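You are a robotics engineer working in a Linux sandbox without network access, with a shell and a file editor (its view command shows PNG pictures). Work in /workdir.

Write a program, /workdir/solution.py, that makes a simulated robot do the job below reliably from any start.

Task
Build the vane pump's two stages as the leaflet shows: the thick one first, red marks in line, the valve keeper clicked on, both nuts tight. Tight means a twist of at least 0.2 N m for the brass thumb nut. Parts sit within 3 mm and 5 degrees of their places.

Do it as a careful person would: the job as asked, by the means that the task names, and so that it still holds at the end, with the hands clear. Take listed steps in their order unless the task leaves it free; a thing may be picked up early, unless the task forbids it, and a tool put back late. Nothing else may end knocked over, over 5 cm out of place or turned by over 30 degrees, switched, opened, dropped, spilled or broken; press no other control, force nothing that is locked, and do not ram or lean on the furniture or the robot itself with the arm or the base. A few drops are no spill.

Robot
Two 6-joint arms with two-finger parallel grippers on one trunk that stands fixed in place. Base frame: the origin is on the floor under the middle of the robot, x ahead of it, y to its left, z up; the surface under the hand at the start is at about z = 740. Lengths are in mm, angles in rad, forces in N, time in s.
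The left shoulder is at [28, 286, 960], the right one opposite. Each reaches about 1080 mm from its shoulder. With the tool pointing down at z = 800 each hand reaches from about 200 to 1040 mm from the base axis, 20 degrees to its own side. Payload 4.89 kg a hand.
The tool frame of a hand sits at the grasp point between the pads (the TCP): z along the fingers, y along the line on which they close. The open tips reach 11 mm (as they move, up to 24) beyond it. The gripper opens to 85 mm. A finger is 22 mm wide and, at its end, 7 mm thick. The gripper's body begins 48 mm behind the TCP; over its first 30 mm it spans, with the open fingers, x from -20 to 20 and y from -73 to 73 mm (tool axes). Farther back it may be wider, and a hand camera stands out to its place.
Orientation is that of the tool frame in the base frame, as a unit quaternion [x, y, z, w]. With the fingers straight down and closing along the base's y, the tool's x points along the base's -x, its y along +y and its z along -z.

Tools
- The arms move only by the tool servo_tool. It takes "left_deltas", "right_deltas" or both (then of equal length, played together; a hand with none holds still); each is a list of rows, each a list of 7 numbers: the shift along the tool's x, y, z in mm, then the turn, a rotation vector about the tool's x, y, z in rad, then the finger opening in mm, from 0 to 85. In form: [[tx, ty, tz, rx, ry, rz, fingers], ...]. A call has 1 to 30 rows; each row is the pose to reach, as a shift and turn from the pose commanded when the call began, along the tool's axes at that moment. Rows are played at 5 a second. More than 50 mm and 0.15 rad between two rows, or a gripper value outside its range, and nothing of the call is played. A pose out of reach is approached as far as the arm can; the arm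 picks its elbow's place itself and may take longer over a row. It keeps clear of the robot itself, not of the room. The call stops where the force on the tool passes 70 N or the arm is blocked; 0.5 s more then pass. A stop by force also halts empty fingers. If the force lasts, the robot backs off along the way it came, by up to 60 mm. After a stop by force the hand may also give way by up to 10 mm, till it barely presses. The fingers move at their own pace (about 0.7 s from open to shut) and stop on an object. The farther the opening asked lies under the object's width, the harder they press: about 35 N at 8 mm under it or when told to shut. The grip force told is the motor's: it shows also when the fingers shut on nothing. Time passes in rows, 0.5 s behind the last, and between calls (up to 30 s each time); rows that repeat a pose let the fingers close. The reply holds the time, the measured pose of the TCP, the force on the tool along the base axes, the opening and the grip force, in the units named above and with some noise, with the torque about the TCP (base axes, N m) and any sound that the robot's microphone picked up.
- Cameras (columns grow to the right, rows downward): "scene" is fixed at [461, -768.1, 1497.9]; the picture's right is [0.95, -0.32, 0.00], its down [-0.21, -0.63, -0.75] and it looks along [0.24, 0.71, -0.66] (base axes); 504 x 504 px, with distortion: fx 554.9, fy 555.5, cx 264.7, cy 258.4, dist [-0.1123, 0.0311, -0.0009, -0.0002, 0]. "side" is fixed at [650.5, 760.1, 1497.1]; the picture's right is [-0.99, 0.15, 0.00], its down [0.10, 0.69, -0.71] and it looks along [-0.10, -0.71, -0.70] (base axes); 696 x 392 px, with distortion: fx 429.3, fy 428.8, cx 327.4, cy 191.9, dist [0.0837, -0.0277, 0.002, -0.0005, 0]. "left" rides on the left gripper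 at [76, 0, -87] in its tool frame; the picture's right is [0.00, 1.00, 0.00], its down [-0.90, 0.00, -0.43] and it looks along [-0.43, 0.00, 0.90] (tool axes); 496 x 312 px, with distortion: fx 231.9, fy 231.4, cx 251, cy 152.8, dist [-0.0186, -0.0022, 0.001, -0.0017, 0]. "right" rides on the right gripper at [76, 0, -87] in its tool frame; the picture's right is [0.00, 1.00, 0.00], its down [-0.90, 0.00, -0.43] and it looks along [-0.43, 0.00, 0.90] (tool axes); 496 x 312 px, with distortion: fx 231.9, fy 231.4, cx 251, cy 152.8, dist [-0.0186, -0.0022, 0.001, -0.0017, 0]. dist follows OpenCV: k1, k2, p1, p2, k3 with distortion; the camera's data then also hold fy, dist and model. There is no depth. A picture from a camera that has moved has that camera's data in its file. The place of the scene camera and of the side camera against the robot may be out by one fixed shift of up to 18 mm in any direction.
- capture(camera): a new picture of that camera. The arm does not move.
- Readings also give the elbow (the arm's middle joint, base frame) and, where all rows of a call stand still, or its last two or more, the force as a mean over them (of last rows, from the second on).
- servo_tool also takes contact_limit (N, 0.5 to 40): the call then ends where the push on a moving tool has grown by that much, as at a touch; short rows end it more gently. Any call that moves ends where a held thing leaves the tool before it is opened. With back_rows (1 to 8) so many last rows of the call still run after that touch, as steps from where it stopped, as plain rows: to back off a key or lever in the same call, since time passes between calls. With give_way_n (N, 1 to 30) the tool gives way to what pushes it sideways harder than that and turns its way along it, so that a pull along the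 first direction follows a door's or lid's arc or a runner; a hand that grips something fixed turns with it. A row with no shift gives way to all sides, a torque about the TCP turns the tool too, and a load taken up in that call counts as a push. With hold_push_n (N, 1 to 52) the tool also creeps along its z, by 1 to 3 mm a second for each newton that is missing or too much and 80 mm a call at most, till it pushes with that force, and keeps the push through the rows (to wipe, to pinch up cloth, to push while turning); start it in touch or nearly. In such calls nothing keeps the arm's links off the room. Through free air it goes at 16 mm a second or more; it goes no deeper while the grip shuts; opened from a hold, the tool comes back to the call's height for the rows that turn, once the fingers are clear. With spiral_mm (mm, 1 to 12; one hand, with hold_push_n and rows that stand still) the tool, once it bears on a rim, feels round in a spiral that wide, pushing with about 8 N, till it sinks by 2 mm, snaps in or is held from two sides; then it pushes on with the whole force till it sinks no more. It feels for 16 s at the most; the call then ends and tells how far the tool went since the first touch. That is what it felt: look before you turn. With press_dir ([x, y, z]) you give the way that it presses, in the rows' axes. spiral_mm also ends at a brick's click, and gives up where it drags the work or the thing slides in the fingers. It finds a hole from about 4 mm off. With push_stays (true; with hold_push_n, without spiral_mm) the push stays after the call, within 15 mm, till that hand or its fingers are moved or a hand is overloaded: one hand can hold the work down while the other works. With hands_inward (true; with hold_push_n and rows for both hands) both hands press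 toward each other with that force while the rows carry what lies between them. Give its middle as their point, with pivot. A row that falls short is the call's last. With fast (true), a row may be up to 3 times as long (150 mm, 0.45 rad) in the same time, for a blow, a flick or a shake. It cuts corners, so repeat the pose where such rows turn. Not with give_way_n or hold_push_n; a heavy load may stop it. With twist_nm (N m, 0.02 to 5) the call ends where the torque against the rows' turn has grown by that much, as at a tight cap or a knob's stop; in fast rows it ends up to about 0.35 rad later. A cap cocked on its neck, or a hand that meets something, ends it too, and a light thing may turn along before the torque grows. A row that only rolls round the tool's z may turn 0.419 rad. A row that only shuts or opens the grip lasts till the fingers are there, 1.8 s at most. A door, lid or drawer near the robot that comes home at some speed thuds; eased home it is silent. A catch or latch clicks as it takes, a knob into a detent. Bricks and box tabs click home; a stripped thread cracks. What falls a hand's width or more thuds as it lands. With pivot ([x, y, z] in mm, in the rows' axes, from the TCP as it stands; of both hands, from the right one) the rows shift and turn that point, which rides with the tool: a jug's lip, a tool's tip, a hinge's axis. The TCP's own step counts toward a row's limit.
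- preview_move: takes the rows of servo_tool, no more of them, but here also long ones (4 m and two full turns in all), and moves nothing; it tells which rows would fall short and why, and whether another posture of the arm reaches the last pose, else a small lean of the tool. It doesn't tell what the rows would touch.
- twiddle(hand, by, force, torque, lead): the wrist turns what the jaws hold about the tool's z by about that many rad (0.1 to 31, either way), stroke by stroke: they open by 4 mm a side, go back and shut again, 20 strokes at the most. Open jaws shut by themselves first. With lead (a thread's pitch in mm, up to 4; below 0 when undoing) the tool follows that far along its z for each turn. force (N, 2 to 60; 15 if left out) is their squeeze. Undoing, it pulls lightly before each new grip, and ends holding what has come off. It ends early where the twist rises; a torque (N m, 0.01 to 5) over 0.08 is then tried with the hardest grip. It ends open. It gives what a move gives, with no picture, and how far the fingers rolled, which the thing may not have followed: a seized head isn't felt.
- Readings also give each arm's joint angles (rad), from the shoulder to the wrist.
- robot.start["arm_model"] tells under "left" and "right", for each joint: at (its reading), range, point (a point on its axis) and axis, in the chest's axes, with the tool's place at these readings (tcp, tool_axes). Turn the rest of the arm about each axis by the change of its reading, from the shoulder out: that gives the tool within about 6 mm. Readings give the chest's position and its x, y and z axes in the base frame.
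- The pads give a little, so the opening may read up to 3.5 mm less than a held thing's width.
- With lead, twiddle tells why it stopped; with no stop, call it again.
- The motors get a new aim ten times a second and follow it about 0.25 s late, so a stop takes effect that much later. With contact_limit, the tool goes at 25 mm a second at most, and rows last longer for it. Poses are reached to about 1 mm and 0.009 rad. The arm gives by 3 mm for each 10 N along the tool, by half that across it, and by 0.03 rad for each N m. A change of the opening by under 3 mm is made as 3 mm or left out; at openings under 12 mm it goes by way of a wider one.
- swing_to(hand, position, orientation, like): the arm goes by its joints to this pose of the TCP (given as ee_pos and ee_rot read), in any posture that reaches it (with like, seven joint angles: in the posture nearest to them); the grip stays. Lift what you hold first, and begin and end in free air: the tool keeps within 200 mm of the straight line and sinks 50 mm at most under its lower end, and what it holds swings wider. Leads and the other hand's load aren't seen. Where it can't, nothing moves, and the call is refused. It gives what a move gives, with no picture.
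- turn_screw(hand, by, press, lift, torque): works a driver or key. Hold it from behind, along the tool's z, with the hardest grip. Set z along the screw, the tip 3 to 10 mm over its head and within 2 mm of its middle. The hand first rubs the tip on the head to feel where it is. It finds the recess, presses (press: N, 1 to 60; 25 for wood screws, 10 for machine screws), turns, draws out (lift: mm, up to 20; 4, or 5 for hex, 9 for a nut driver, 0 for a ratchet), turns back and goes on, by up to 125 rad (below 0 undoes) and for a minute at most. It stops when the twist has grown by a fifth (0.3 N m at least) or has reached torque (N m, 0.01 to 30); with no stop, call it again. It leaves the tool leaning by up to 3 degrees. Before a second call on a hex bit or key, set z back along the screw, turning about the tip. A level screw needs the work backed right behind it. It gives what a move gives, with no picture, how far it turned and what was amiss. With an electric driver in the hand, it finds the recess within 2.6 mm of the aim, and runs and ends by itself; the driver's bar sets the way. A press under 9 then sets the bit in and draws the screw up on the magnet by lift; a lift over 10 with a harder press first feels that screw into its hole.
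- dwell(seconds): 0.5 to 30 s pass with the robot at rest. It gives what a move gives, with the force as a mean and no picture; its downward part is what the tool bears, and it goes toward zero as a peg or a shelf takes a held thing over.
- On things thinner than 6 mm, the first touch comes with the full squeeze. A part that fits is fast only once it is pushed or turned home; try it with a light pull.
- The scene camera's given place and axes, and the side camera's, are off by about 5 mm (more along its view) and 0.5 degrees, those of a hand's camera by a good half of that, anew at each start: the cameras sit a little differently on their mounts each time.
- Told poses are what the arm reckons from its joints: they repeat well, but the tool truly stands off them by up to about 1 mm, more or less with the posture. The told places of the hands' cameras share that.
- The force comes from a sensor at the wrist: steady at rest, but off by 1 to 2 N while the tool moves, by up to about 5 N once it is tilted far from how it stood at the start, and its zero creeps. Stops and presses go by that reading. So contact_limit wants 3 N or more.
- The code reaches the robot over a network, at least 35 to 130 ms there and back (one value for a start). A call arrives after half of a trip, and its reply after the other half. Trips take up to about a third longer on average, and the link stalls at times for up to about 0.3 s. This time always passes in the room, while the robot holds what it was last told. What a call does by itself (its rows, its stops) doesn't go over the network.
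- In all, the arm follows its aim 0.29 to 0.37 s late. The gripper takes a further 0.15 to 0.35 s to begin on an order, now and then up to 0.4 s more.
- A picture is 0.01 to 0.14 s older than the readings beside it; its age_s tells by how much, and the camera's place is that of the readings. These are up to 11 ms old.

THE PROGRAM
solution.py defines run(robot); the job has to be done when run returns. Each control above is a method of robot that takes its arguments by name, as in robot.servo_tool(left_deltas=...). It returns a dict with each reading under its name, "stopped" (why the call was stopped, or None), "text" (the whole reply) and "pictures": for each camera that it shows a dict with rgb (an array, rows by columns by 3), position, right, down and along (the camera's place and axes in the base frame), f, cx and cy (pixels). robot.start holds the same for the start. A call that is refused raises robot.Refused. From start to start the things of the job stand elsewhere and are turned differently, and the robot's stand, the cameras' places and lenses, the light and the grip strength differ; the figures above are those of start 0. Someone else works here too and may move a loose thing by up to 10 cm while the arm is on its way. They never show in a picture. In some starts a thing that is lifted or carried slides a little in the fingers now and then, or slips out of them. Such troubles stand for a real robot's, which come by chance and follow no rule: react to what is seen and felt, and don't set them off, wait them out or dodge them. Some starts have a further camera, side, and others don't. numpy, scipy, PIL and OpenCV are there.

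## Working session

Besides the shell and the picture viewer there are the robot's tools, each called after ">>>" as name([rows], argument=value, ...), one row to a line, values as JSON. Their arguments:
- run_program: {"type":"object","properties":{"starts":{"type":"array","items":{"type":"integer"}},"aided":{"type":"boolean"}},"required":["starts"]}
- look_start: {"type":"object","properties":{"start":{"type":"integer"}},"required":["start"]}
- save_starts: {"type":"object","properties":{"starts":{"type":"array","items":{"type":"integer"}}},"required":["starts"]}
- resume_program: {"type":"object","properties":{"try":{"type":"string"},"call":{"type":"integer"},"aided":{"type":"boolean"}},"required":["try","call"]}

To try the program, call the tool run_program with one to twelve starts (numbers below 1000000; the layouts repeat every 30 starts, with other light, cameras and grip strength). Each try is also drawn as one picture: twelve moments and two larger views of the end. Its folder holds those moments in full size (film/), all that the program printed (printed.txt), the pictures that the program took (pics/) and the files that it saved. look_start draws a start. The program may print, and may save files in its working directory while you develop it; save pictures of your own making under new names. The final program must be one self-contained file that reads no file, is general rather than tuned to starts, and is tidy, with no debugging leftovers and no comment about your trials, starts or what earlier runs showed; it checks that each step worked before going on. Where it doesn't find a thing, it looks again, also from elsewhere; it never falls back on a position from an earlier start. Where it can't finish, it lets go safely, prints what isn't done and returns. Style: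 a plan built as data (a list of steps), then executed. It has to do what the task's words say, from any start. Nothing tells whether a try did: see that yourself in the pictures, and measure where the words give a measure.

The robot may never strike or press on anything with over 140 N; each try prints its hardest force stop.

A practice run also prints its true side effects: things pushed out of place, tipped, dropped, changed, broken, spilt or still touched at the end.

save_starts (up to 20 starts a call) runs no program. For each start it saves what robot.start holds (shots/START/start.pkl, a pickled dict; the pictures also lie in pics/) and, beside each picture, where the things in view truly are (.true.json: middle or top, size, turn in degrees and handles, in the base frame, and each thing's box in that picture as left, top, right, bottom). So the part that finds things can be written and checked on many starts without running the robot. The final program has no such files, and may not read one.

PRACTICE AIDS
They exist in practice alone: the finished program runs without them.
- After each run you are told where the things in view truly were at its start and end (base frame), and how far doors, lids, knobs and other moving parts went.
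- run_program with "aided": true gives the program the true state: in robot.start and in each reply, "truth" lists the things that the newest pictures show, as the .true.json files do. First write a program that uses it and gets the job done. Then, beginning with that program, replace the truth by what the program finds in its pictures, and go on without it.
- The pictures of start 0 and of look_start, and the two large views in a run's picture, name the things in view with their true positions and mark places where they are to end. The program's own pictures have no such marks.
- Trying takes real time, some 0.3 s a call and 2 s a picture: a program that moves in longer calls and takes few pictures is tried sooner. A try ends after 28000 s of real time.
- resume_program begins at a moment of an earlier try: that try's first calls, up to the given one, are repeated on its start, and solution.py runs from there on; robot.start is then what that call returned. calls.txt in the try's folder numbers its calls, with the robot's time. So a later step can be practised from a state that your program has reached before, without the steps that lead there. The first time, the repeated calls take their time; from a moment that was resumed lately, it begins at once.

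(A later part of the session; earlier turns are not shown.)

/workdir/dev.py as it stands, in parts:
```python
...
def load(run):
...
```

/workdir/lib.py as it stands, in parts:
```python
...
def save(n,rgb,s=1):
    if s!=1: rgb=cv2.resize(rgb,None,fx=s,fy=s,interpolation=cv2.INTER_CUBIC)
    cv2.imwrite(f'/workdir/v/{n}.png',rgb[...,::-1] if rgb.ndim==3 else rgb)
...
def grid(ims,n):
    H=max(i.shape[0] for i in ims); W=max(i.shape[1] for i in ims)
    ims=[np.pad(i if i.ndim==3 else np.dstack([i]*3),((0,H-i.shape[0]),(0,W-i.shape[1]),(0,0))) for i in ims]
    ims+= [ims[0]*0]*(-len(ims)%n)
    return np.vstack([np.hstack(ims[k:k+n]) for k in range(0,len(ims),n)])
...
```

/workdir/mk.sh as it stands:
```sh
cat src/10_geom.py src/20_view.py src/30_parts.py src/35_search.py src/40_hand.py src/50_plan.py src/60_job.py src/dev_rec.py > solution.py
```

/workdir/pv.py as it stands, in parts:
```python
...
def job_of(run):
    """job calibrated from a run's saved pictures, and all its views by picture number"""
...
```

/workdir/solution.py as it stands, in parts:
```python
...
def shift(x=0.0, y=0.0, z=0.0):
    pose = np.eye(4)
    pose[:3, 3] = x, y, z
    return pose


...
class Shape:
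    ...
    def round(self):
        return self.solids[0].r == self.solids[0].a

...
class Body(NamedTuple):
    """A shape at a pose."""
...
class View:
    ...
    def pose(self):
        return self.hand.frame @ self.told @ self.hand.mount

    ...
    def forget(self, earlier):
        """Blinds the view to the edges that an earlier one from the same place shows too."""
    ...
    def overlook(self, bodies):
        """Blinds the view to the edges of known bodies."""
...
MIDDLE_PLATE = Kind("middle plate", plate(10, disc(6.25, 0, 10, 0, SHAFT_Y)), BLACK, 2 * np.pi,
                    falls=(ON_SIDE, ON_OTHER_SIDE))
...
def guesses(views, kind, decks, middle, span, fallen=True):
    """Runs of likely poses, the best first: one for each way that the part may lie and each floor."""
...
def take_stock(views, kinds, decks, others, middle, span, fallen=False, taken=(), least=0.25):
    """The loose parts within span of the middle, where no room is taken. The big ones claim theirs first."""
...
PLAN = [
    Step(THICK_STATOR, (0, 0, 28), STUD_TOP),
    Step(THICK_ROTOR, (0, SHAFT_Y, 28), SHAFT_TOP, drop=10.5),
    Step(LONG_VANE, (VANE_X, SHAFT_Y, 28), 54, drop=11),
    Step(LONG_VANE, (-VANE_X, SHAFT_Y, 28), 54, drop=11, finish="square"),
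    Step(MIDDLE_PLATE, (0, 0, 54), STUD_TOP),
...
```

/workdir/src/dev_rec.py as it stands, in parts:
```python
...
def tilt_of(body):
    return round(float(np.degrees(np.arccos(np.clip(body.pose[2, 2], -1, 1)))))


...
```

>>> run_program(starts=[137,138,139,140,141,142,143,144,145,149])

```text
start 137: the program ran to its end; ended at 959 s after 456 calls; force stops 0; side effects: none; picture: runs/061_start137/film.png
truly, at the start (base frame, mm): thick stator middle [900.0, 259.0, 753.0], turned 59.0 degrees; thick rotor middle [852.0, 35.0, 753.0], turned -22.0 degrees; long vane middle [570.0, -267.0, 761.0], turned -66.0 degrees; long vane middle [587.0, -304.0, 761.0], turned -66.0 degrees; thin stator middle [609.0, 22.0, 749.0], turned 13.0 degrees; thin rotor middle [516.0, 225.0, 749.0], turned -7.0 degrees; short vane middle [868.0, -66.0, 749.0], turned 51.0 degrees; short vane middle [550.0, -66.0, 749.0], turned -29.0 degrees; black middle plate middle [739.0, 188.0, 745.0], turned 7.0 degrees; silver end plate middle [620.0, 315.0, 755.0], turned 150.0 degrees; exhaust valve middle [709.0, -242.0, 745.0], turned 138.0 degrees; inlet strainer middle [598.0, -183.0, 755.0], turned -115.0 degrees; blue oil baffle middle [805.0, -278.0, 756.0], turned -106.0 degrees; spacer sleeve middle [713.0, 119.0, 753.0], turned -10.0 degrees; spacer sleeve middle [860.0, -149.0, 753.0], turned -178.0 degrees; valve keeper middle [621.0, -48.0, 746.0], turned -64.0 degrees
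truly, at the end (base frame, mm): thick stator middle [721.0, -30.0, 781.0], turned -90.0 degrees; thick rotor middle [723.0, -30.0, 781.0], turned -90.0 degrees; long vane middle [723.0, -44.0, 781.0], turned 89.0 degrees; long vane middle [723.0, -16.0, 781.0], turned 90.0 degrees; thin stator middle [609.0, 22.0, 749.0], turned 13.0 degrees; thin rotor middle [516.0, 225.0, 749.0], turned -7.0 degrees; short vane middle [868.0, -66.0, 749.0], turned 51.0 degrees; short vane middle [550.0, -66.0, 749.0], turned -29.0 degrees; black middle plate middle [715.0, -29.0, 838.0], turned -167.0 degrees; silver end plate middle [620.0, 315.0, 755.0], turned 150.0 degrees; exhaust valve middle [709.0, -242.0, 745.0], turned 138.0 degrees; inlet strainer middle [598.0, -183.0, 755.0], turned -115.0 degrees; blue oil baffle middle [805.0, -278.0, 756.0], turned -106.0 degrees; spacer sleeve middle [713.0, 119.0, 753.0], turned -10.0 degrees; spacer sleeve middle [860.0, -149.0, 753.0], turned -178.0 degrees; valve keeper middle [621.0, -48.0, 746.0], turned -64.0 degrees
The middle plate slipped out of the fingers.
Stopped (Stuck): no middle plate was found. Not fitted: middle plate, thin stator, thin rotor, short vane, short vane, end plate, exhaust valve, valve keeper, spacer sleeve, spacer sleeve, oil baffle, thumb nut, thumb nut, inlet strainer.

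start 138: the program ran to its end; ended at 1526 s after 575 calls; force stops 0; side effects: none; picture: runs/061_start138/film.png
truly, at the start (base frame, mm): thick stator middle [781.0, 116.0, 753.0], turned 99.0 degrees; thick rotor middle [604.0, 279.0, 753.0], turned 113.0 degrees; long vane middle [543.0, -201.0, 761.0], turned -124.0 degrees; long vane middle [521.0, -234.0, 761.0], turned -124.0 degrees; thin stator middle [503.0, -12.0, 749.0], turned -86.0 degrees; thin rotor middle [767.0, 232.0, 749.0], turned 83.0 degrees; short vane middle [648.0, -36.0, 759.0], turned -140.0 degrees; short vane middle [437.0, 19.0, 749.0], turned -85.0 degrees; black middle plate middle [535.0, 149.0, 745.0], turned 59.0 degrees; silver end plate middle [490.0, 264.0, 755.0], turned -160.0 degrees; exhaust valve middle [579.0, -38.0, 745.0], turned -44.0 degrees; inlet strainer middle [610.0, -223.0, 755.0], turned 81.0 degrees; blue oil baffle middle [773.0, -226.0, 756.0], turned -60.0 degrees; spacer sleeve middle [447.0, -14.0, 753.0], turned -7.0 degrees; spacer sleeve middle [769.0, -49.0, 753.0], turned 89.0 degrees; valve keeper middle [725.0, -376.0, 746.0], turned -81.0 degrees
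truly, at the end (base frame, mm): thick stator middle [670.0, 20.0, 781.0], turned -90.0 degrees; thick rotor middle [673.0, 20.0, 781.0], turned -90.0 degrees; long vane middle [674.0, 34.0, 781.0], turned -91.0 degrees; long vane middle [673.0, 5.0, 781.0], turned -88.0 degrees; thin stator middle [670.0, 20.0, 813.0], turned -90.0 degrees; thin rotor middle [674.0, 20.0, 813.0], turned -89.0 degrees; short vane middle [674.0, 34.0, 813.0], turned -90.0 degrees; short vane middle [674.0, 6.0, 813.0], turned -91.0 degrees; black middle plate middle [670.0, 20.0, 799.0], turned -90.0 degrees; silver end plate middle [669.0, 20.0, 837.0], turned -90.0 degrees; exhaust valve middle [653.0, 20.0, 839.0], turned 16.0 degrees; inlet strainer middle [670.0, -63.0, 765.0], turned 171.0 degrees; blue oil baffle middle [670.0, 20.0, 862.0], turned 90.0 degrees; spacer sleeve middle [670.0, -16.0, 847.0], turned 23.0 degrees; spacer sleeve middle [670.0, 56.0, 847.0], turned 59.0 degrees; valve keeper middle [653.0, 20.0, 851.0], turned -51.0 degrees
The pump is built.

start 139: the program ran to its end; ended at 1536 s after 585 calls; force stops 0; side effects: none; picture: runs/061_start139/film.png
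truly, at the start (base frame, mm): thick stator middle [723.0, 254.0, 753.0], turned 99.0 degrees; thick rotor middle [629.0, 425.0, 753.0], turned -128.0 degrees; long vane middle [553.0, -176.0, 761.0], turned -89.0 degrees; long vane middle [554.0, -216.0, 761.0], turned -89.0 degrees; thin stator middle [502.0, 426.0, 749.0], turned 74.0 degrees; thin rotor middle [608.0, 237.0, 749.0], turned 41.0 degrees; short vane middle [386.0, -14.0, 746.0], turned -58.0 degrees; short vane middle [464.0, -86.0, 749.0], turned 75.0 degrees; black middle plate middle [446.0, -21.0, 745.0], turned 14.0 degrees; silver end plate middle [456.0, 298.0, 755.0], turned 110.0 degrees; exhaust valve middle [473.0, -330.0, 745.0], turned 171.0 degrees; inlet strainer middle [583.0, -425.0, 755.0], turned -20.0 degrees; blue oil baffle middle [656.0, -140.0, 756.0], turned -107.0 degrees; spacer sleeve middle [663.0, 206.0, 753.0], turned 60.0 degrees; spacer sleeve middle [714.0, -53.0, 753.0], turned -21.0 degrees; valve keeper middle [687.0, -249.0, 746.0], turned -68.0 degrees
truly, at the end (base frame, mm): thick stator middle [620.0, 70.0, 781.0], turned -90.0 degrees; thick rotor middle [624.0, 70.0, 781.0], turned 90.0 degrees; long vane middle [624.0, 55.0, 781.0], turned 90.0 degrees; long vane middle [624.0, 85.0, 781.0], turned 87.0 degrees; thin stator middle [620.0, 70.0, 813.0], turned -90.0 degrees; thin rotor middle [624.0, 70.0, 813.0], turned -90.0 degrees; short vane middle [624.0, 84.0, 813.0], turned -88.0 degrees; short vane middle [624.0, 55.0, 813.0], turned -89.0 degrees; black middle plate middle [620.0, 70.0, 799.0], turned -90.0 degrees; silver end plate middle [620.0, 71.0, 837.0], turned -90.0 degrees; exhaust valve middle [604.0, 71.0, 839.0], turned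 -66.0 degrees; inlet strainer middle [619.0, -13.0, 765.0], turned 96.0 degrees; blue oil baffle middle [621.0, 70.0, 862.0], turned -90.0 degrees; spacer sleeve middle [619.0, 34.0, 847.0], turned 68.0 degrees; spacer sleeve middle [619.0, 106.0, 847.0], turned -22.0 degrees; valve keeper middle [604.0, 71.0, 851.0], turned -35.0 degrees
The pump is built.

start 140: the program ran to its end; ended at 1572 s after 600 calls; force stops 0; side effects: none; picture: runs/061_start140/film.png
truly, at the start (base frame, mm): thick stator middle [715.0, 207.0, 753.0], turned -65.0 degrees; thick rotor middle [604.0, 368.0, 753.0], turned 43.0 degrees; long vane middle [446.0, -116.0, 761.0], turned -80.0 degrees; long vane middle [453.0, -155.0, 761.0], turned -80.0 degrees; thin stator middle [592.0, 218.0, 749.0], turned -84.0 degrees; thin rotor middle [720.0, 365.0, 749.0], turned 48.0 degrees; short vane middle [717.0, -89.0, 749.0], turned -167.0 degrees; short vane middle [535.0, -320.0, 749.0], turned -51.0 degrees; black middle plate middle [486.0, 342.0, 745.0], turned -12.0 degrees; silver end plate middle [475.0, 39.0, 755.0], turned 4.0 degrees; exhaust valve middle [715.0, -229.0, 745.0], turned -159.0 degrees; inlet strainer middle [812.0, -253.0, 755.0], turned -176.0 degrees; blue oil baffle middle [579.0, -240.0, 756.0], turned -84.0 degrees; spacer sleeve middle [426.0, -323.0, 753.0], turned 106.0 degrees; spacer sleeve middle [775.0, 86.0, 753.0], turned 91.0 degrees; valve keeper middle [714.0, -190.0, 746.0], turned 2.0 degrees
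truly, at the end (base frame, mm): thick stator middle [620.0, 20.0, 781.0], turned -90.0 degrees; thick rotor middle [624.0, 20.0, 781.0], turned -91.0 degrees; long vane middle [624.0, 35.0, 781.0], turned 89.0 degrees; long vane middle [623.0, 5.0, 781.0], turned 91.0 degrees; thin stator middle [620.0, 20.0, 813.0], turned -90.0 degrees; thin rotor middle [623.0, 20.0, 813.0], turned -90.0 degrees; short vane middle [623.0, 6.0, 813.0], turned -89.0 degrees; short vane middle [624.0, 34.0, 813.0], turned 88.0 degrees; black middle plate middle [620.0, 20.0, 799.0], turned -90.0 degrees; silver end plate middle [620.0, 19.0, 837.0], turned -90.0 degrees; exhaust valve middle [604.0, 19.0, 839.0], turned -40.0 degrees; inlet strainer middle [620.0, -63.0, 765.0], turned -120.0 degrees; blue oil baffle middle [620.0, 19.0, 862.0], turned 90.0 degrees; spacer sleeve middle [620.0, -15.0, 847.0], turned 158.0 degrees; spacer sleeve middle [620.0, 56.0, 847.0], turned 90.0 degrees; valve keeper middle [604.0, 19.0, 851.0], turned 31.0 degrees
The pump is built.

start 141: the program ran to its end; ended at 1513 s after 576 calls; force stops 0; side effects: none; picture: runs/061_start141/film.png
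truly, at the start (base frame, mm): thick stator middle [846.0, 179.0, 753.0], turned -93.0 degrees; thick rotor middle [909.0, 301.0, 753.0], turned -66.0 degrees; long vane middle [660.0, -225.0, 761.0], turned -93.0 degrees; long vane middle [658.0, -265.0, 761.0], turned -93.0 degrees; thin stator middle [783.0, 344.0, 749.0], turned 114.0 degrees; thin rotor middle [650.0, 237.0, 749.0], turned -40.0 degrees; short vane middle [760.0, -325.0, 749.0], turned 5.0 degrees; short vane middle [574.0, -378.0, 749.0], turned -17.0 degrees; black middle plate middle [646.0, -58.0, 745.0], turned -177.0 degrees; silver end plate middle [643.0, 333.0, 755.0], turned 30.0 degrees; exhaust valve middle [784.0, -160.0, 745.0], turned 96.0 degrees; inlet strainer middle [873.0, -373.0, 755.0], turned 81.0 degrees; blue oil baffle middle [882.0, -237.0, 756.0], turned -88.0 degrees; spacer sleeve middle [658.0, 68.0, 753.0], turned -59.0 degrees; spacer sleeve middle [754.0, -206.0, 753.0], turned -110.0 degrees; valve keeper middle [744.0, -142.0, 746.0], turned 116.0 degrees
truly, at the end (base frame, mm): thick stator middle [771.0, 20.0, 781.0], turned -90.0 degrees; thick rotor middle [774.0, 20.0, 781.0], turned -90.0 degrees; long vane middle [774.0, 5.0, 781.0], turned 90.0 degrees; long vane middle [773.0, 34.0, 781.0], turned 90.0 degrees; thin stator middle [770.0, 20.0, 813.0], turned -90.0 degrees; thin rotor middle [774.0, 20.0, 813.0], turned -90.0 degrees; short vane middle [774.0, 5.0, 813.0], turned 90.0 degrees; short vane middle [774.0, 35.0, 813.0], turned 91.0 degrees; black middle plate middle [770.0, 20.0, 799.0], turned -90.0 degrees; silver end plate middle [769.0, 20.0, 837.0], turned -90.0 degrees; exhaust valve middle [753.0, 20.0, 839.0], turned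 -176.0 degrees; inlet strainer middle [770.0, -61.0, 765.0], turned 171.0 degrees; blue oil baffle middle [770.0, 19.0, 862.0], turned 90.0 degrees; spacer sleeve middle [770.0, 56.0, 847.0], turned -60.0 degrees; spacer sleeve middle [770.0, -16.0, 847.0], turned -80.0 degrees; valve keeper middle [753.0, 20.0, 851.0], turned -159.0 degrees
The pump is built.

start 142: the program ran to its end; ended at 1470 s after 563 calls; force stops 0; side effects: none; picture: runs/061_start142/film.png
truly, at the start (base frame, mm): thick stator middle [397.0, 15.0, 753.0], turned 131.0 degrees; thick rotor middle [646.0, 334.0, 753.0], turned -178.0 degrees; long vane middle [434.0, -169.0, 761.0], turned -92.0 degrees; long vane middle [432.0, -209.0, 761.0], turned -92.0 degrees; thin stator middle [618.0, 236.0, 749.0], turned 69.0 degrees; thin rotor middle [577.0, 348.0, 749.0], turned -49.0 degrees; short vane middle [367.0, -211.0, 749.0], turned 154.0 degrees; short vane middle [483.0, -54.0, 749.0], turned -27.0 degrees; black middle plate middle [432.0, 151.0, 745.0], turned -38.0 degrees; silver end plate middle [461.0, 336.0, 755.0], turned 91.0 degrees; exhaust valve middle [661.0, 15.0, 745.0], turned 94.0 degrees; inlet strainer middle [548.0, -242.0, 755.0], turned 141.0 degrees; blue oil baffle middle [667.0, -265.0, 756.0], turned -105.0 degrees; spacer sleeve middle [498.0, 26.0, 753.0], turned -115.0 degrees; spacer sleeve middle [441.0, -92.0, 753.0], turned 97.0 degrees; valve keeper middle [359.0, -111.0, 746.0], turned 154.0 degrees
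truly, at the end (base frame, mm): thick stator middle [571.0, 20.0, 781.0], turned -90.0 degrees; thick rotor middle [573.0, 20.0, 781.0], turned 90.0 degrees; long vane middle [573.0, 35.0, 781.0], turned 91.0 degrees; long vane middle [574.0, 6.0, 781.0], turned 90.0 degrees; thin stator middle [570.0, 20.0, 813.0], turned -90.0 degrees; thin rotor middle [574.0, 20.0, 813.0], turned -90.0 degrees; short vane middle [574.0, 34.0, 813.0], turned -91.0 degrees; short vane middle [574.0, 6.0, 813.0], turned 89.0 degrees; black middle plate middle [571.0, 21.0, 799.0], turned -90.0 degrees; silver end plate middle [569.0, 20.0, 837.0], turned -90.0 degrees; exhaust valve middle [553.0, 20.0, 839.0], turned -174.0 degrees; inlet strainer middle [570.0, -62.0, 765.0], turned -129.0 degrees; blue oil baffle middle [570.0, 20.0, 862.0], turned 90.0 degrees; spacer sleeve middle [570.0, 56.0, 847.0], turned -114.0 degrees; spacer sleeve middle [569.0, -16.0, 847.0], turned 126.0 degrees; valve keeper middle [553.0, 20.0, 851.0], turned -147.0 degrees
The pump is built.

start 143: the program ran to its end; ended at 1598 s after 608 calls; force stops 0; side effects: none; picture: runs/061_start143/film.png
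truly, at the start (base frame, mm): thick stator middle [474.0, 204.0, 753.0], turned 86.0 degrees; thick rotor middle [759.0, 291.0, 753.0], turned -137.0 degrees; long vane middle [496.0, -59.0, 761.0], turned -86.0 degrees; long vane middle [499.0, -99.0, 761.0], turned -86.0 degrees; thin stator middle [731.0, 134.0, 749.0], turned -76.0 degrees; thin rotor middle [726.0, 394.0, 749.0], turned 3.0 degrees; short vane middle [724.0, -269.0, 749.0], turned 4.0 degrees; short vane middle [841.0, -162.0, 749.0], turned -14.0 degrees; black middle plate middle [455.0, 62.0, 745.0], turned 74.0 degrees; silver end plate middle [485.0, 360.0, 755.0], turned 100.0 degrees; exhaust valve middle [415.0, -35.0, 745.0], turned 174.0 degrees; inlet strainer middle [528.0, 5.0, 755.0], turned -112.0 degrees; blue oil baffle middle [660.0, -171.0, 756.0], turned -119.0 degrees; spacer sleeve middle [774.0, -18.0, 753.0], turned -159.0 degrees; spacer sleeve middle [648.0, -263.0, 753.0], turned 76.0 degrees; valve keeper middle [421.0, -121.0, 746.0], turned -88.0 degrees
truly, at the end (base frame, mm): thick stator middle [620.0, 121.0, 781.0], turned -90.0 degrees; thick rotor middle [623.0, 120.0, 781.0], turned 89.0 degrees; long vane middle [623.0, 105.0, 781.0], turned 90.0 degrees; long vane middle [623.0, 136.0, 781.0], turned 90.0 degrees; thin stator middle [620.0, 120.0, 813.0], turned -90.0 degrees; thin rotor middle [624.0, 121.0, 813.0], turned -89.0 degrees; short vane middle [624.0, 106.0, 813.0], turned 89.0 degrees; short vane middle [624.0, 135.0, 813.0], turned 91.0 degrees; black middle plate middle [620.0, 121.0, 799.0], turned -90.0 degrees; silver end plate middle [619.0, 120.0, 837.0], turned -90.0 degrees; exhaust valve middle [603.0, 120.0, 839.0],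 turned -96.0 degrees; inlet strainer middle [620.0, 37.0, 765.0], turned -21.0 degrees; blue oil baffle middle [621.0, 120.0, 862.0], turned -90.0 degrees; spacer sleeve middle [619.0, 156.0, 847.0], turned -158.0 degrees; spacer sleeve middle [620.0, 84.0, 847.0], turned 114.0 degrees; valve keeper middle [603.0, 120.0, 851.0], turned -27.0 degrees
The pump is built.

start 144: the program ran to its end; ended at 1605 s after 625 calls; force stops 0; side effects: none; picture: runs/061_start144/film.png
truly, at the start (base frame, mm): thick stator middle [836.0, 272.0, 753.0], turned 78.0 degrees; thick rotor middle [767.0, 442.0, 753.0], turned -20.0 degrees; long vane middle [577.0, -101.0, 761.0], turned -90.0 degrees; long vane middle [577.0, -141.0, 761.0], turned -90.0 degrees; thin stator middle [641.0, 253.0, 749.0], turned -70.0 degrees; thin rotor middle [741.0, 309.0, 749.0], turned 142.0 degrees; short vane middle [495.0, -92.0, 749.0], turned 96.0 degrees; short vane middle [698.0, -161.0, 749.0], turned -130.0 degrees; black middle plate middle [531.0, 192.0, 745.0], turned 55.0 degrees; silver end plate middle [578.0, 395.0, 755.0], turned 16.0 degrees; exhaust valve middle [505.0, 54.0, 745.0], turned -61.0 degrees; inlet strainer middle [636.0, -298.0, 755.0], turned -170.0 degrees; blue oil baffle middle [820.0, -152.0, 756.0], turned -103.0 degrees; spacer sleeve middle [809.0, 5.0, 753.0], turned 64.0 degrees; spacer sleeve middle [715.0, -218.0, 753.0], turned -51.0 degrees; valve keeper middle [818.0, -230.0, 746.0], turned 2.0 degrees
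truly, at the end (base frame, mm): thick stator middle [720.0, 70.0, 781.0], turned -90.0 degrees; thick rotor middle [723.0, 70.0, 781.0], turned -89.0 degrees; thin stator middle [720.0, 70.0, 813.0], turned -90.0 degrees; thin rotor middle [723.0, 70.0, 813.0], turned 91.0 degrees; black middle plate middle [720.0, 71.0, 799.0], turned -90.0 degrees; silver end plate middle [720.0, 69.0, 837.0], turned -90.0 degrees; exhaust valve middle [705.0, 69.0, 839.0], turned -122.0 degrees; inlet strainer middle [720.0, -12.0, 765.0], turned -83.0 degrees; blue oil baffle middle [720.0, 69.0, 862.0], turned -90.0 degrees; spacer sleeve middle [720.0, 106.0, 847.0], turned 123.0 degrees; spacer sleeve middle [720.0, 35.0, 847.0], turned -21.0 degrees; valve keeper middle [704.0, 69.0, 851.0], turned 94.0 degrees; brass thumb nut middle [720.0, 106.0, 872.0], turned 142.0 degrees; brass thumb nut middle [720.0, 34.0, 872.0], turned -135.0 degrees; blue vial middle [610.0, -450.0, 777.0], turned -90.0 degrees; red vial middle [610.0, -500.0, 777.0], turned -90.0 degrees
The pump is built.

start 145: the program ran to its end; ended at 1516 s after 552 calls; force stops 0; side effects: none; picture: runs/061_start145/film.png
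truly, at the start (base frame, mm): thick stator middle [670.0, 182.0, 753.0], turned -45.0 degrees; thick rotor middle [659.0, 283.0, 753.0], turned 18.0 degrees; long vane middle [426.0, -113.0, 761.0], turned -76.0 degrees; long vane middle [436.0, -152.0, 761.0], turned -76.0 degrees; thin stator middle [546.0, 264.0, 749.0], turned -11.0 degrees; thin rotor middle [551.0, 367.0, 749.0], turned 115.0 degrees; short vane middle [567.0, -379.0, 749.0], turned -155.0 degrees; short vane middle [355.0, -243.0, 749.0], turned 120.0 degrees; black middle plate middle [434.0, 372.0, 745.0], turned -127.0 degrees; silver end plate middle [413.0, 146.0, 755.0], turned -34.0 degrees; exhaust valve middle [446.0, -13.0, 745.0], turned -103.0 degrees; inlet strainer middle [372.0, -35.0, 755.0], turned 151.0 degrees; blue oil baffle middle [608.0, -201.0, 756.0], turned -108.0 degrees; spacer sleeve middle [421.0, -315.0, 753.0], turned -48.0 degrees; spacer sleeve middle [402.0, 33.0, 753.0], turned -171.0 degrees; valve keeper middle [536.0, -101.0, 746.0], turned -172.0 degrees
truly, at the end (base frame, mm): thick stator middle [570.0, 70.0, 781.0], turned -90.0 degrees; thick rotor middle [574.0, 70.0, 781.0], turned -89.0 degrees; long vane middle [574.0, 84.0, 781.0], turned 90.0 degrees; long vane middle [574.0, 55.0, 781.0], turned 92.0 degrees; thin stator middle [570.0, 70.0, 813.0], turned -90.0 degrees; thin rotor middle [574.0, 70.0, 813.0], turned -89.0 degrees; short vane middle [574.0, 56.0, 813.0], turned -89.0 degrees; short vane middle [574.0, 85.0, 813.0], turned 91.0 degrees; black middle plate middle [570.0, 70.0, 799.0], turned -90.0 degrees; silver end plate middle [569.0, 70.0, 837.0], turned -90.0 degrees; exhaust valve middle [553.0, 69.0, 839.0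], turned -12.0 degrees; inlet strainer middle [569.0, -12.0, 765.0], turned -120.0 degrees; blue oil baffle middle [570.0, 70.0, 862.0], turned 90.0 degrees; spacer sleeve middle [569.0, 34.0, 847.0], turned 12.0 degrees; spacer sleeve middle [569.0, 106.0, 847.0], turned -111.0 degrees; valve keeper middle [553.0, 70.0, 851.0], turned -112.0 degrees
The pump is built.

start 149: the program ran to its end; ended at 1581 s after 609 calls; force stops 0; side effects: none; picture: runs/061_start149/film.png
truly, at the start (base frame, mm): thick stator middle [712.0, 276.0, 753.0], turned -103.0 degrees; thick rotor middle [531.0, 234.0, 753.0], turned 7.0 degrees; long vane middle [517.0, -15.0, 761.0], turned -107.0 degrees; long vane middle [505.0, -53.0, 761.0], turned -107.0 degrees; thin stator middle [785.0, 153.0, 749.0], turned -102.0 degrees; thin rotor middle [455.0, 171.0, 749.0], turned -22.0 degrees; short vane middle [529.0, 152.0, 749.0], turned 85.0 degrees; short vane middle [593.0, -198.0, 749.0], turned -32.0 degrees; black middle plate middle [510.0, 327.0, 745.0], turned -107.0 degrees; silver end plate middle [522.0, 463.0, 755.0], turned -26.0 degrees; exhaust valve middle [623.0, -297.0, 745.0], turned 46.0 degrees; inlet strainer middle [668.0, -335.0, 755.0], turned -20.0 degrees; blue oil baffle middle [686.0, -171.0, 756.0], turned -50.0 degrees; spacer sleeve middle [761.0, -195.0, 753.0], turned -73.0 degrees; spacer sleeve middle [499.0, -230.0, 753.0], turned 82.0 degrees; valve keeper middle [538.0, 61.0, 746.0], turned -63.0 degrees
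truly, at the end (base frame, mm): thick stator middle [670.0, 120.0, 781.0], turned -90.0 degrees; thick rotor middle [674.0, 120.0, 781.0], turned -93.0 degrees; long vane middle [674.0, 106.0, 781.0], turned -93.0 degrees; long vane middle [674.0, 135.0, 781.0], turned -92.0 degrees; thin stator middle [670.0, 119.0, 813.0], turned -90.0 degrees; thin rotor middle [674.0, 120.0, 813.0], turned -90.0 degrees; short vane middle [674.0, 134.0, 813.0], turned 89.0 degrees; short vane middle [674.0, 105.0, 813.0], turned 93.0 degrees; black middle plate middle [670.0, 119.0, 799.0], turned -90.0 degrees; silver end plate middle [670.0, 121.0, 837.0], turned -90.0 degrees; exhaust valve middle [654.0, 121.0, 839.0], turned 169.0 degrees; inlet strainer middle [669.0, 38.0, 765.0], turned 69.0 degrees; blue oil baffle middle [671.0, 121.0, 862.0], turned 90.0 degrees; spacer sleeve middle [670.0, 156.0, 847.0], turned -43.0 degrees; spacer sleeve middle [669.0, 84.0, 847.0], turned 144.0 degrees; valve keeper middle [654.0, 121.0, 851.0], turned -67.0 degrees
The pump is built.
```

```bash
cd /workdir && md5sum solution.py && cat runs/061_start137/printed.txt && ls runs/061_start137/film && ls runs/061_start137/pics/*.png | sed 's/.*\///' | tr '\n' ' ' && sed -n 165,260p runs/061_start137/calls.txt | tr '\n' ';'
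```

```text
ad1cc97538d51b09a3665fd662ce3eb5  solution.py
The middle plate slipped out of the fingers.
Stopped (Stuck): no middle plate was found. Not fitted: middle plate, thin stator, thin rotor, short vane, short vane, end plate, exhaust valve, valve keeper, spacer sleeve, spacer sleeve, oil baffle, thumb nut, thumb nut, inlet strainer.
00_0s.png
01_29s.png
02_69s.png
03_95s.png
04_159s.png
05_209s.png
06_303s.png
07_376s.png
08_474s.png
09_616s.png
10_864s.png
11_959s.png
000_left.png 000_right.png 000_scene.png 000_side.png 004_right.png 006_right.png 009_right.png 012_right.png 016_right.png 018_right.png 021_right.png 023_right.png 025_right.png 028_right.png 030_right.png 032_right.png 035_right.png 037_right.png 039_right.png 042_right.png 044_right.png 049_left.png 051_left.png 054_left.png 057_left.png 061_left.png 063_left.png 066_left.png 068_left.png 070_left.png 073_left.png 075_left.png 077_left.png 080_left.png 083_left.png 085_left.png 087_left.png 090_left.png 093_left.png 097_left.png 102_left.png 106_left.png 116_left.png 119_left.png 121_left.png 123_left.png 125_left.png 128_left.png 133_left.png 135_left.png 143_left.png 146_left.png 149_right.png 151_right.png 154_right.png 156_right.png 162_right.png 165_right.png 173_right.png 175_right.png 177_right.png 179_right.png 182_right.png 184_right.png 190_right.png 193_right.png 201_right.png 203_right.png 205_right.png 208_left.png 211_left.png 213_left.png 216_left.png 221_left.png 227_left.png 229_left.png 232_left.png 235_left.png 237_left.png 239_left.png 241_left.png 243_left.png 246_left.png 248_left.png 250_left.png 252_left.png 254_left.png 256_left.png 258_left.png 260_left.png 264_right.png 266_right.png 268_right.png 270_right.png 272_right.png 274_right.png 276_right.png 278_right.png 280_right.png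 282_right.png 284_right.png 287_right.png 290_right.png 292_right.png 294_right.png 296_right.png 298_right.png 300_right.png 302_right.png 304_right.png 306_right.png 308_right.png 310_right.png 312_right.png 316_left.png 318_left.png 320_left.png 322_left.png 324_left.png 326_left.png 328_left.png 330_left.png 333_left.png 335_left.png 337_left.png 339_left.png 341_left.png 343_left.png 345_left.png 347_left.png 350_right.png 352_right.png 354_right.png 356_right.png 359_right.png 361_right.png 363_right.png 365_right.png 367_right.png 369_right.png 371_right.png 373_right.png 376_right.png 378_right.png 380_right.png 382_right.png 384_right.png 386_right.png 388_right.png 391_right.png 393_right.png 396_right.png 398_right.png 406_right.png 408_right.png 410_right.png 412_right.png 415_right.png 417_right.png 419_right.png 421_right.png 423_right.png 425_right.png 427_right.png 429_right.png 431_right.png 433_right.png 435_right.png 438_left.png 440_left.png 442_left.png 444_left.png 447_left.png 449_left.png 451_left.png 453_left.png 455_left.png 457_left.png 460_left.png 462_left.png 464_left.png 466_left.png 468_left.png 470_left.png 473_right.png 475_right.png 477_right.png 479_right.png 481_right.png 483_right.png 485_right.png 487_right.png 489_right.png 491_right.png 493_right.png 496_right.png 498_right.png 500_right.png 502_right.png 165 348.7 s servo_tool;166 350.4 s servo_tool;167 352.0 s servo_tool;168 353.1 s servo_tool;169 356.9 s servo_tool;170 356.9 s capture;171 359.1 s servo_tool;172 359.1 s capture;173 361.9 s servo_tool;174 362.0 s capture;175 368.6 s servo_tool;176 373.7 s servo_tool;177 373.8 s capture;178 376.4 s servo_tool;179 376.4 s capture;180 378.8 s servo_tool;181 378.9 s capture;182 385.1 s servo_tool;183 387.2 s servo_tool;184 387.2 s capture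;185 388.3 s servo_tool;186 390.0 s servo_tool;187 391.8 s servo_tool;188 393.5 s servo_tool;189 393.5 s capture;190 397.9 s servo_tool;191 399.7 s servo_tool;192 401.2 s servo_tool;193 405.2 s servo_tool;194 405.2 s capture;195 407.6 s servo_tool;196 407.7 s capture;197 414.8 s servo_tool;198 416.3 s servo_tool;199 416.3 s capture;200 422.7 s servo_tool;201 422.8 s capture;202 428.0 s servo_tool;203 428.0 s capture;204 433.7 s servo_tool;205 433.8 s capture;206 436.3 s servo_tool;207 436.4 s capture;208 438.8 s servo_tool;209 438.8 s capture;210 448.8 s servo_tool;211 448.9 s capture;212 451.0 s servo_tool;213 451.1 s capture;214 453.4 s servo_tool;215 453.4 s capture;216 455.6 s servo_tool;217 455.6 s capture;218 458.2 s servo_tool;219 458.2 s capture;220 460.6 s servo_tool;221 460.6 s capture;222 462.8 s servo_tool;223 462.8 s capture;224 465.0 s servo_tool;225 465.0 s capture;226 469.2 s servo_tool;227 473.9 s servo_tool;228 474.0 s capture;229 476.1 s servo_tool;230 476.2 s capture;231 478.3 s servo_tool;232 478.4 s capture;233 480.8 s servo_tool;234 480.8 s capture;235 483.4 s servo_tool;236 483.4 s capture;237 485.8 s servo_tool;238 485.8 s capture;239 488.1 s servo_tool;240 488.1 s capture;241 490.5 s servo_tool;242 490.5 s capture;243 493.1 s servo_tool;244 493.1 s capture;245 495.5 s servo_tool;246 495.5 s capture;247 497.7 s servo_tool;248 497.7 s capture;249 500.1 s servo_tool;250 500.1 s capture;251 531.6 s servo_tool;252 531.7 s capture;253 534.0 s servo_tool;254 534.1 s capture;255 536.2 s servo_tool;256 536.3 s capture;257 538.5 s servo_tool;258 538.5 s capture;259 541.1 s servo_tool;260 541.1 s capture;
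```

View /workdir/runs/061_start137/film.png

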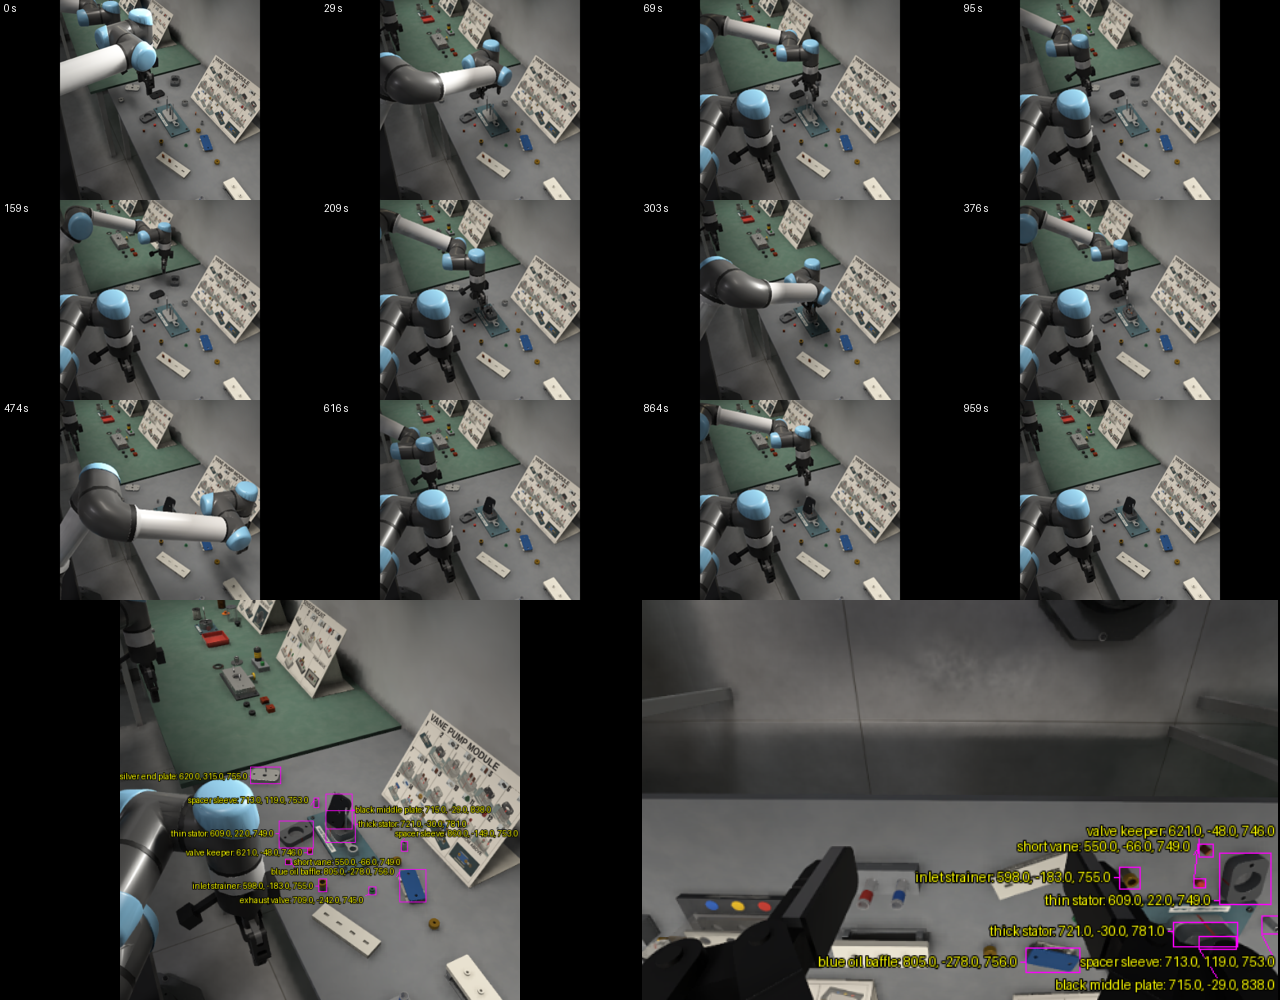

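```bash
cd /workdir && python3 - <<'E'
import cv2,numpy as np,json
from lib import grid,save
d='runs/061_start137/pics/'
ims=[]
for n in ('216_left','221_left','227_left','229_left','232_left','235_left','239_left','252_left','266_right'):
    im=cv2.imread(d+n+'.png')[...,::-1].copy(); cv2.putText(im,n,(5,15),0,0.5,(255,255,0)); ims.append(im); print(n,json.load(open(d+n+'.json'))['position'])
save('a',grid(ims,3))
E
```

```text
216_left [661.6, 178.8, 884.7]
221_left [663.0, 178.8, 874.5]
227_left [696.7, -30.2, 981.2]
229_left [572.8, -30.9, 980.6]
232_left [776.6, 34.3, 887.1]
235_left [659.5, 32.1, 887.9]
239_left [660.9, 251.9, 928.0]
252_left [722.0, 268.4, 1021.9]
266_right [583.5, -449.7, 1023.2]
```

View /workdir/v/a.png

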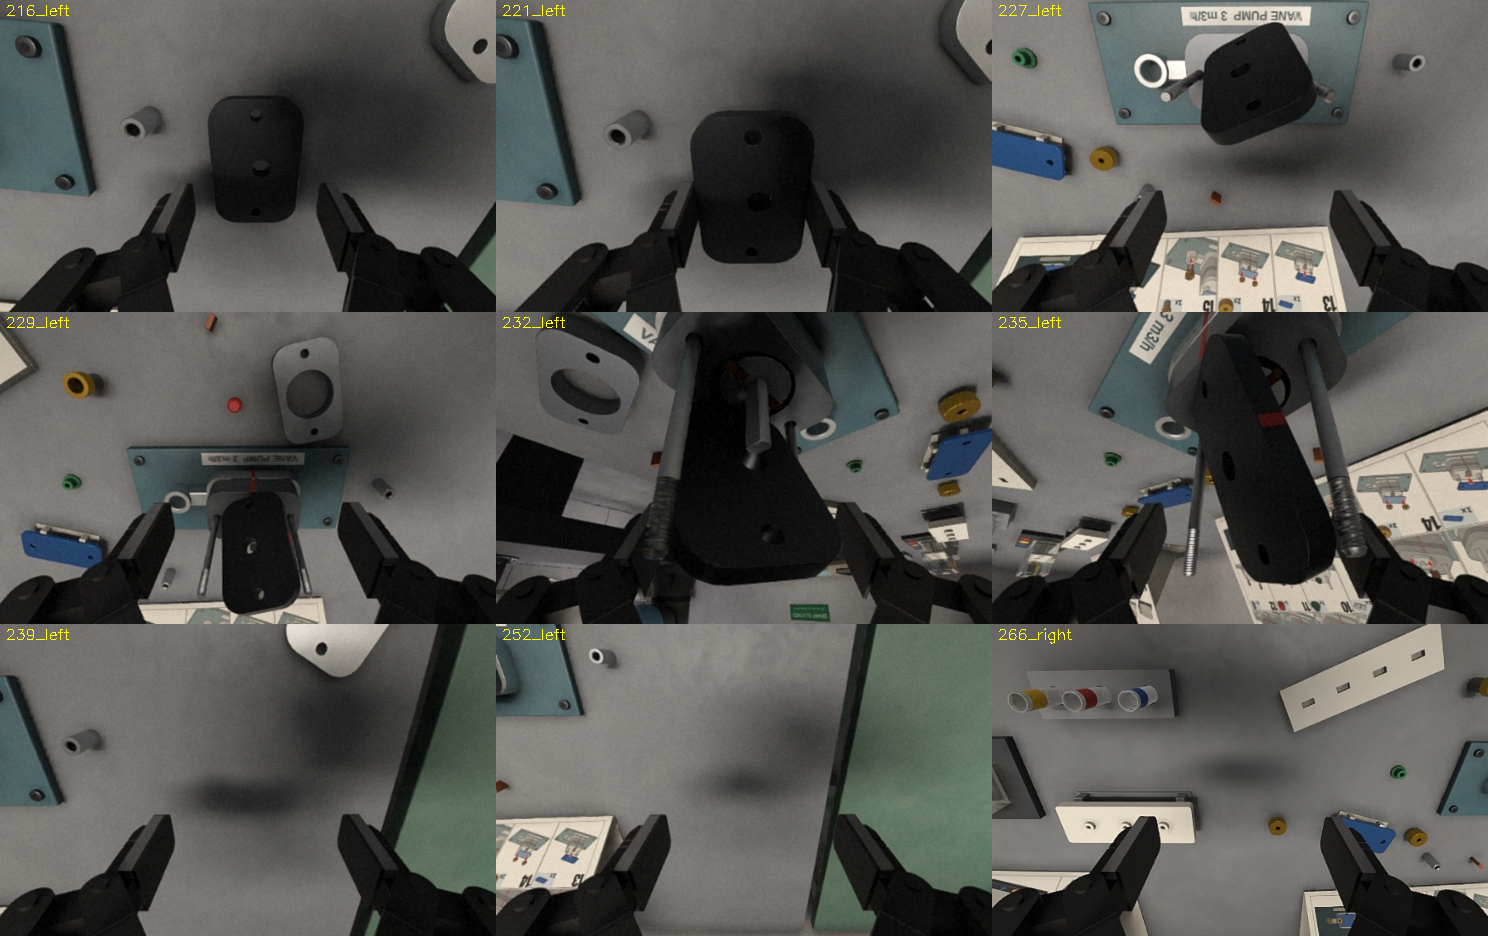

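```bash
cd /workdir && cp solution.py old/final_061.py && sh mk.sh && cat > t77.py <<'E'
from pv import *
import pv, time, sys
job,V=job_of('061_start137'); N={v.n:v for v in V}
print([v.n for v in job.overview])
job.fitted=[S.Body(s.kind.shape,job.pump.pose@S.shift(*s.seat)) for s in S.PLAN[:4]]
K=S.MIDDLE_PLATE._replace(falls=(S.ON_SIDE,S.ON_OTHER_SIDE,S.ON_EDGE))
views=[v for v in V if 246<=v.n<=284]; print(len(views),len(job.overview))
for v in views:
    b=min(job.overview,key=lambda o:np.linalg.norm(o.eye-v.eye)); v.forget(b); v.overlook([job.pump,*job.fitted])
middle, span = job.pump.pose[:2, 3] + (-50, -50), (380, 600)
t=time.time()
seen=S.take_stock(views,[K],job.decks,job.fixtures,middle,span,True,[],0.05)
print(time.time()-t)
for p in seen[:8]: print(p.body.middle.round(),round(p.merit,2),S.tilt_of(p.body),p.body.pose[:3,0].round(2))
for G in S.guesses(views,K,job.decks,job.pump.pose[:3,3],60):
    print([(g.middle.round().tolist(),S.tilt_of(g),round(np.degrees(np.arctan2(g.pose[1,1],g.pose[0,1])))) for g in G[:3]])
E
python3 t77.py
```

```text
[18, 21, 23, 25, 28, 30, 32, 35, 37, 39, 42, 44, 63, 66, 68, 70, 73, 75, 77, 80]
19 20
27.449994564056396
[692. -58. 840.] 0.11 90 [-0.  0. -1.]
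[389. 206. 769.] 0.09 90 [0.57 0.82 0.  ]
[1050.  405.  745.] 0.06 0 [1. 0. 0.]
[731. -32. 814.] 0.05 90 [ 0.  0. -1.]
[([731.0, -22.0, 745.0], 0, -3)]
[([730.0, -20.0, 755.0], 0, 1)]
[([728.0, -29.0, 773.0], 0, 1)]
[([726.0, -69.0, 775.0], 0, 175)]
[([727.0, -50.0, 770.0], 0, 179)]
[([720.0, -23.0, 799.0], 0, -146)]
[([701.0, -39.0, 769.0], 90, -147), ([735.0, -7.0, 769.0], 90, -155)]
[([707.0, -7.0, 779.0], 90, 90), ([686.0, -46.0, 779.0], 90, 170)]
[([744.0, -20.0, 797.0], 90, -159), ([705.0, -26.0, 797.0], 90, -98)]
[([720.0, -69.0, 799.0], 90, -178)]
[([705.0, -55.0, 793.0], 90, 101)]
[([727.0, -24.0, 823.0], 90, -159)]
[([701.0, -39.0, 769.0], 90, -147), ([735.0, -7.0, 769.0], 90, -155)]
[([707.0, -7.0, 779.0], 90, 90), ([686.0, -46.0, 779.0], 90, 170)]
[([744.0, -20.0, 797.0], 90, -159), ([705.0, -26.0, 797.0], 90, -98)]
[([720.0, -69.0, 799.0], 90, -178)]
[([705.0, -55.0, 793.0], 90, 101)]
[([727.0, -24.0, 823.0], 90, -159)]
[([738.0, -7.0, 786.0], 90, 113), ([698.0, -1.0, 786.0], 90, -160)]
[([735.0, -8.0, 796.0], 90, 113)]
[([731.0, -32.0, 814.0], 90, 113)]
[]
[([712.0, -52.0, 810.0], 90, -153)]
[([726.0, -13.0, 840.0], 90, 121), ([747.0, -77.0, 840.0], 90, 90), ([692.0, -58.0, 840.0], 90, -168)]
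```

```bash
cd /workdir && cat src/dev_drill.py; cat mkd.sh; cat src/dev_resume.py; cat mkr.sh; sed -n '/    def edges(self, eye)/,/^class Body/p' src/10_geom.py
```

```text
# ---- development drill: the hand drops parts on purpose, to practise finding them again
_rng = None


class _Done(Exception):
    pass


def _drop(b, hand, step, seat):
    goal = raised(seat, STUD_TOP + 12 - step.seat[2]) @ inv(hand.held.pose)
    b.park(next(other for other in b.hands if other is not hand))
    b.busy = hand
    poses = [hand.pose]
    for corner in b.route(hand, goal):
        poses += hand.line(poses[-1], corner, 40)
    poses = poses[1:]
    k = int(_rng.integers(0, max(1, len(poses) - 1)))
    tilt = _rng.choice([0, _rng.uniform(0.2, 0.5)]) * _rng.choice([-1, 1]) * (step.kind.shape.radius < 40)
    first = max(0, k - 3)
    poses = [pose @ turn(tilt * Y) for pose in poses]
    hand.move(*poses[:first + 1], rest=0)
    last = poses[first + 1:k + 3] or poses[-1:]
    rows = [[*s[:3, 3].tolist(), *turn_of(s).tolist(), min(85, hand.asked + 16 * (first + 1 + i >= k))] for i, s in enumerate(inv(hand.pose) @ p for p in last)]
    rows += rows[-1:]
    hand.held = None
    hand.read(b.robot.servo_tool(**{f"{hand.side}_deltas": rows}))
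    hand.grip(hand.asked)
    hand.move(hand.pose @ turn(-tilt * Y))
    log("DROP row", k, "of", len(poses), "tilt", round(float(tilt), 2))
    raise Slipped


class _Driller(Builder):
    drops = 0
    done = ()

    @property
    def fixtures(self):
        return super().fixtures + list(self.done)

    def insert(self, hand, step, seat):
        if self.drops:
            self.drops -= 1
            _drop(self, hand, step, seat)
        if MODE == "A":
            self.set_aside(hand, step.kind)
            self.done += (self.stock.pop().body,)
            raise _Done
        return super().insert(hand, step, seat)

    def fit(self, step):
        self.drops = int(_rng.random() < CHANCE.get(step.kind.name, 0))
        if MODE == "B":
            return super().fit(step)
        try:
            if self.drops:
                super().fit(step)
        except _Done:
            log("DRILL OK", step.kind.name)
        except Stuck as trouble:
            log("DRILL FAILED", step.kind.name, trouble, truth_all(step.kind))
            self.withdraw()


Builder = _Driller
_run2 = run


def run(robot):
    global _rng
    _rng = np.random.default_rng([SEED, int(robot.start["pictures"]["left"]["rgb"].sum())])
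    _run2(robot)
# mkd.sh MODE SEED 'CHANCE dict'
sh mk.sh; cat src/dev_drill.py >> solution.py; printf '\n\nMODE, SEED, CHANCE = "%s", %s, %s\n' "$1" "$2" "$3" >> solution.py


# ---- development: the first calls are answered from an earlier try's record
class _Replay:
    def __init__(self, robot):
        self._r, self.Refused, self._k, self._R = robot, robot.Refused, 0, []
        with open(f"/workdir/runs/{RESUME[0]}/rec.pkl", "rb") as f:
            while len(self._R) <= RESUME[1]:
                n, kw, r = _pickle.load(f)
                for p in r.get("pictures", {}).values():
                    p["rgb"] = cv2.imdecode(p["rgb"], 1)
                if n != "note":
                    self._R.append((n, r))
        self.start = self._R[0][1]

    def __getattr__(self, name):
        def call(**kw):
            self._k += 1
            if self._k >= len(self._R):
                return getattr(self._r, name)(**kw)
            assert self._R[self._k][0] == name, (self._k, name)
            return self._R[self._k][1]
        return call


_run3 = run


def run(robot):
    _run3(_Replay(robot))
# mkr.sh RUN_startK CALL : program for resume_program
sh mk.sh; cat src/dev_resume.py >> solution.py; printf '\n\nRESUME = "%s", %s\n' "$1" "$2" >> solution.py
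    def edges(self, eye):
        """Points and directions of the edges that an eye at this place sees."""
        points, along = [], []
        for solid, rim, outward, walled in self.rims:
            sight = eye[:2] - rim
            breadth = (sight * outward).sum(1) * (solid.z1 - solid.z0) * walled
            broad = breadth > 1.8 * norm(eye - (solid.x, solid.y, solid.z1))
            for z, facing in ((solid.z1, eye[2] > solid.z1), (solid.z0, eye[2] < solid.z0)):
                keep = broad | facing
                points.append(np.c_[rim, np.full(len(rim), z)][keep])
                along.append(np.c_[-outward[:, 1], outward[:, 0], np.zeros(len(rim))][keep])
            if broad.any():
                count = max(2, round(np.sqrt(solid.z1 - solid.z0) * 1.5))
                heights = solid.z0 + (np.arange(count) + 0.5) / count * (solid.z1 - solid.z0)
                for side in (1, -1):
                    flank = np.array([solid.x, solid.y])
                    for _ in range(3):
                        flank = solid.farthest(unit(flank - eye[:2])[::-1] * (side, -side))
                    points.append(np.c_[np.tile(flank, (count, 1)), heights])
                    along.append(np.tile(Z, (count, 1)))
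        points, along = np.vstack(points), np.vstack(along)
        seen = ~self.hides(points, eye)
        return points[seen], along[seen]

    def flanks(self, eye):
        """Those of the edges that run along the axis."""
        points, along = self.edges(eye)
        return points[along[:, 2] == 1], along[along[:, 2] == 1]

    def stripes(self, eye):
        """Points on the round walls that face an eye, and the way that the shading runs there."""
        points = np.vstack([np.c_[rim, np.full(len(rim), z)][(unit(eye[:2] - rim) * outward).sum(1) > 0.5]
                            for solid, rim, outward, walled in self.rims if walled
                            for z in np.linspace(solid.z0, solid.z1, int((solid.z1 - solid.z0) / 5) + 2)[1:-1]])
        return points, np.tile(Z, (len(points), 1))

    def hides(self, points, eye):
        return np.any([solid.hides(points, eye) for solid in self.solids], axis=0)


class Body(NamedTuple):
```

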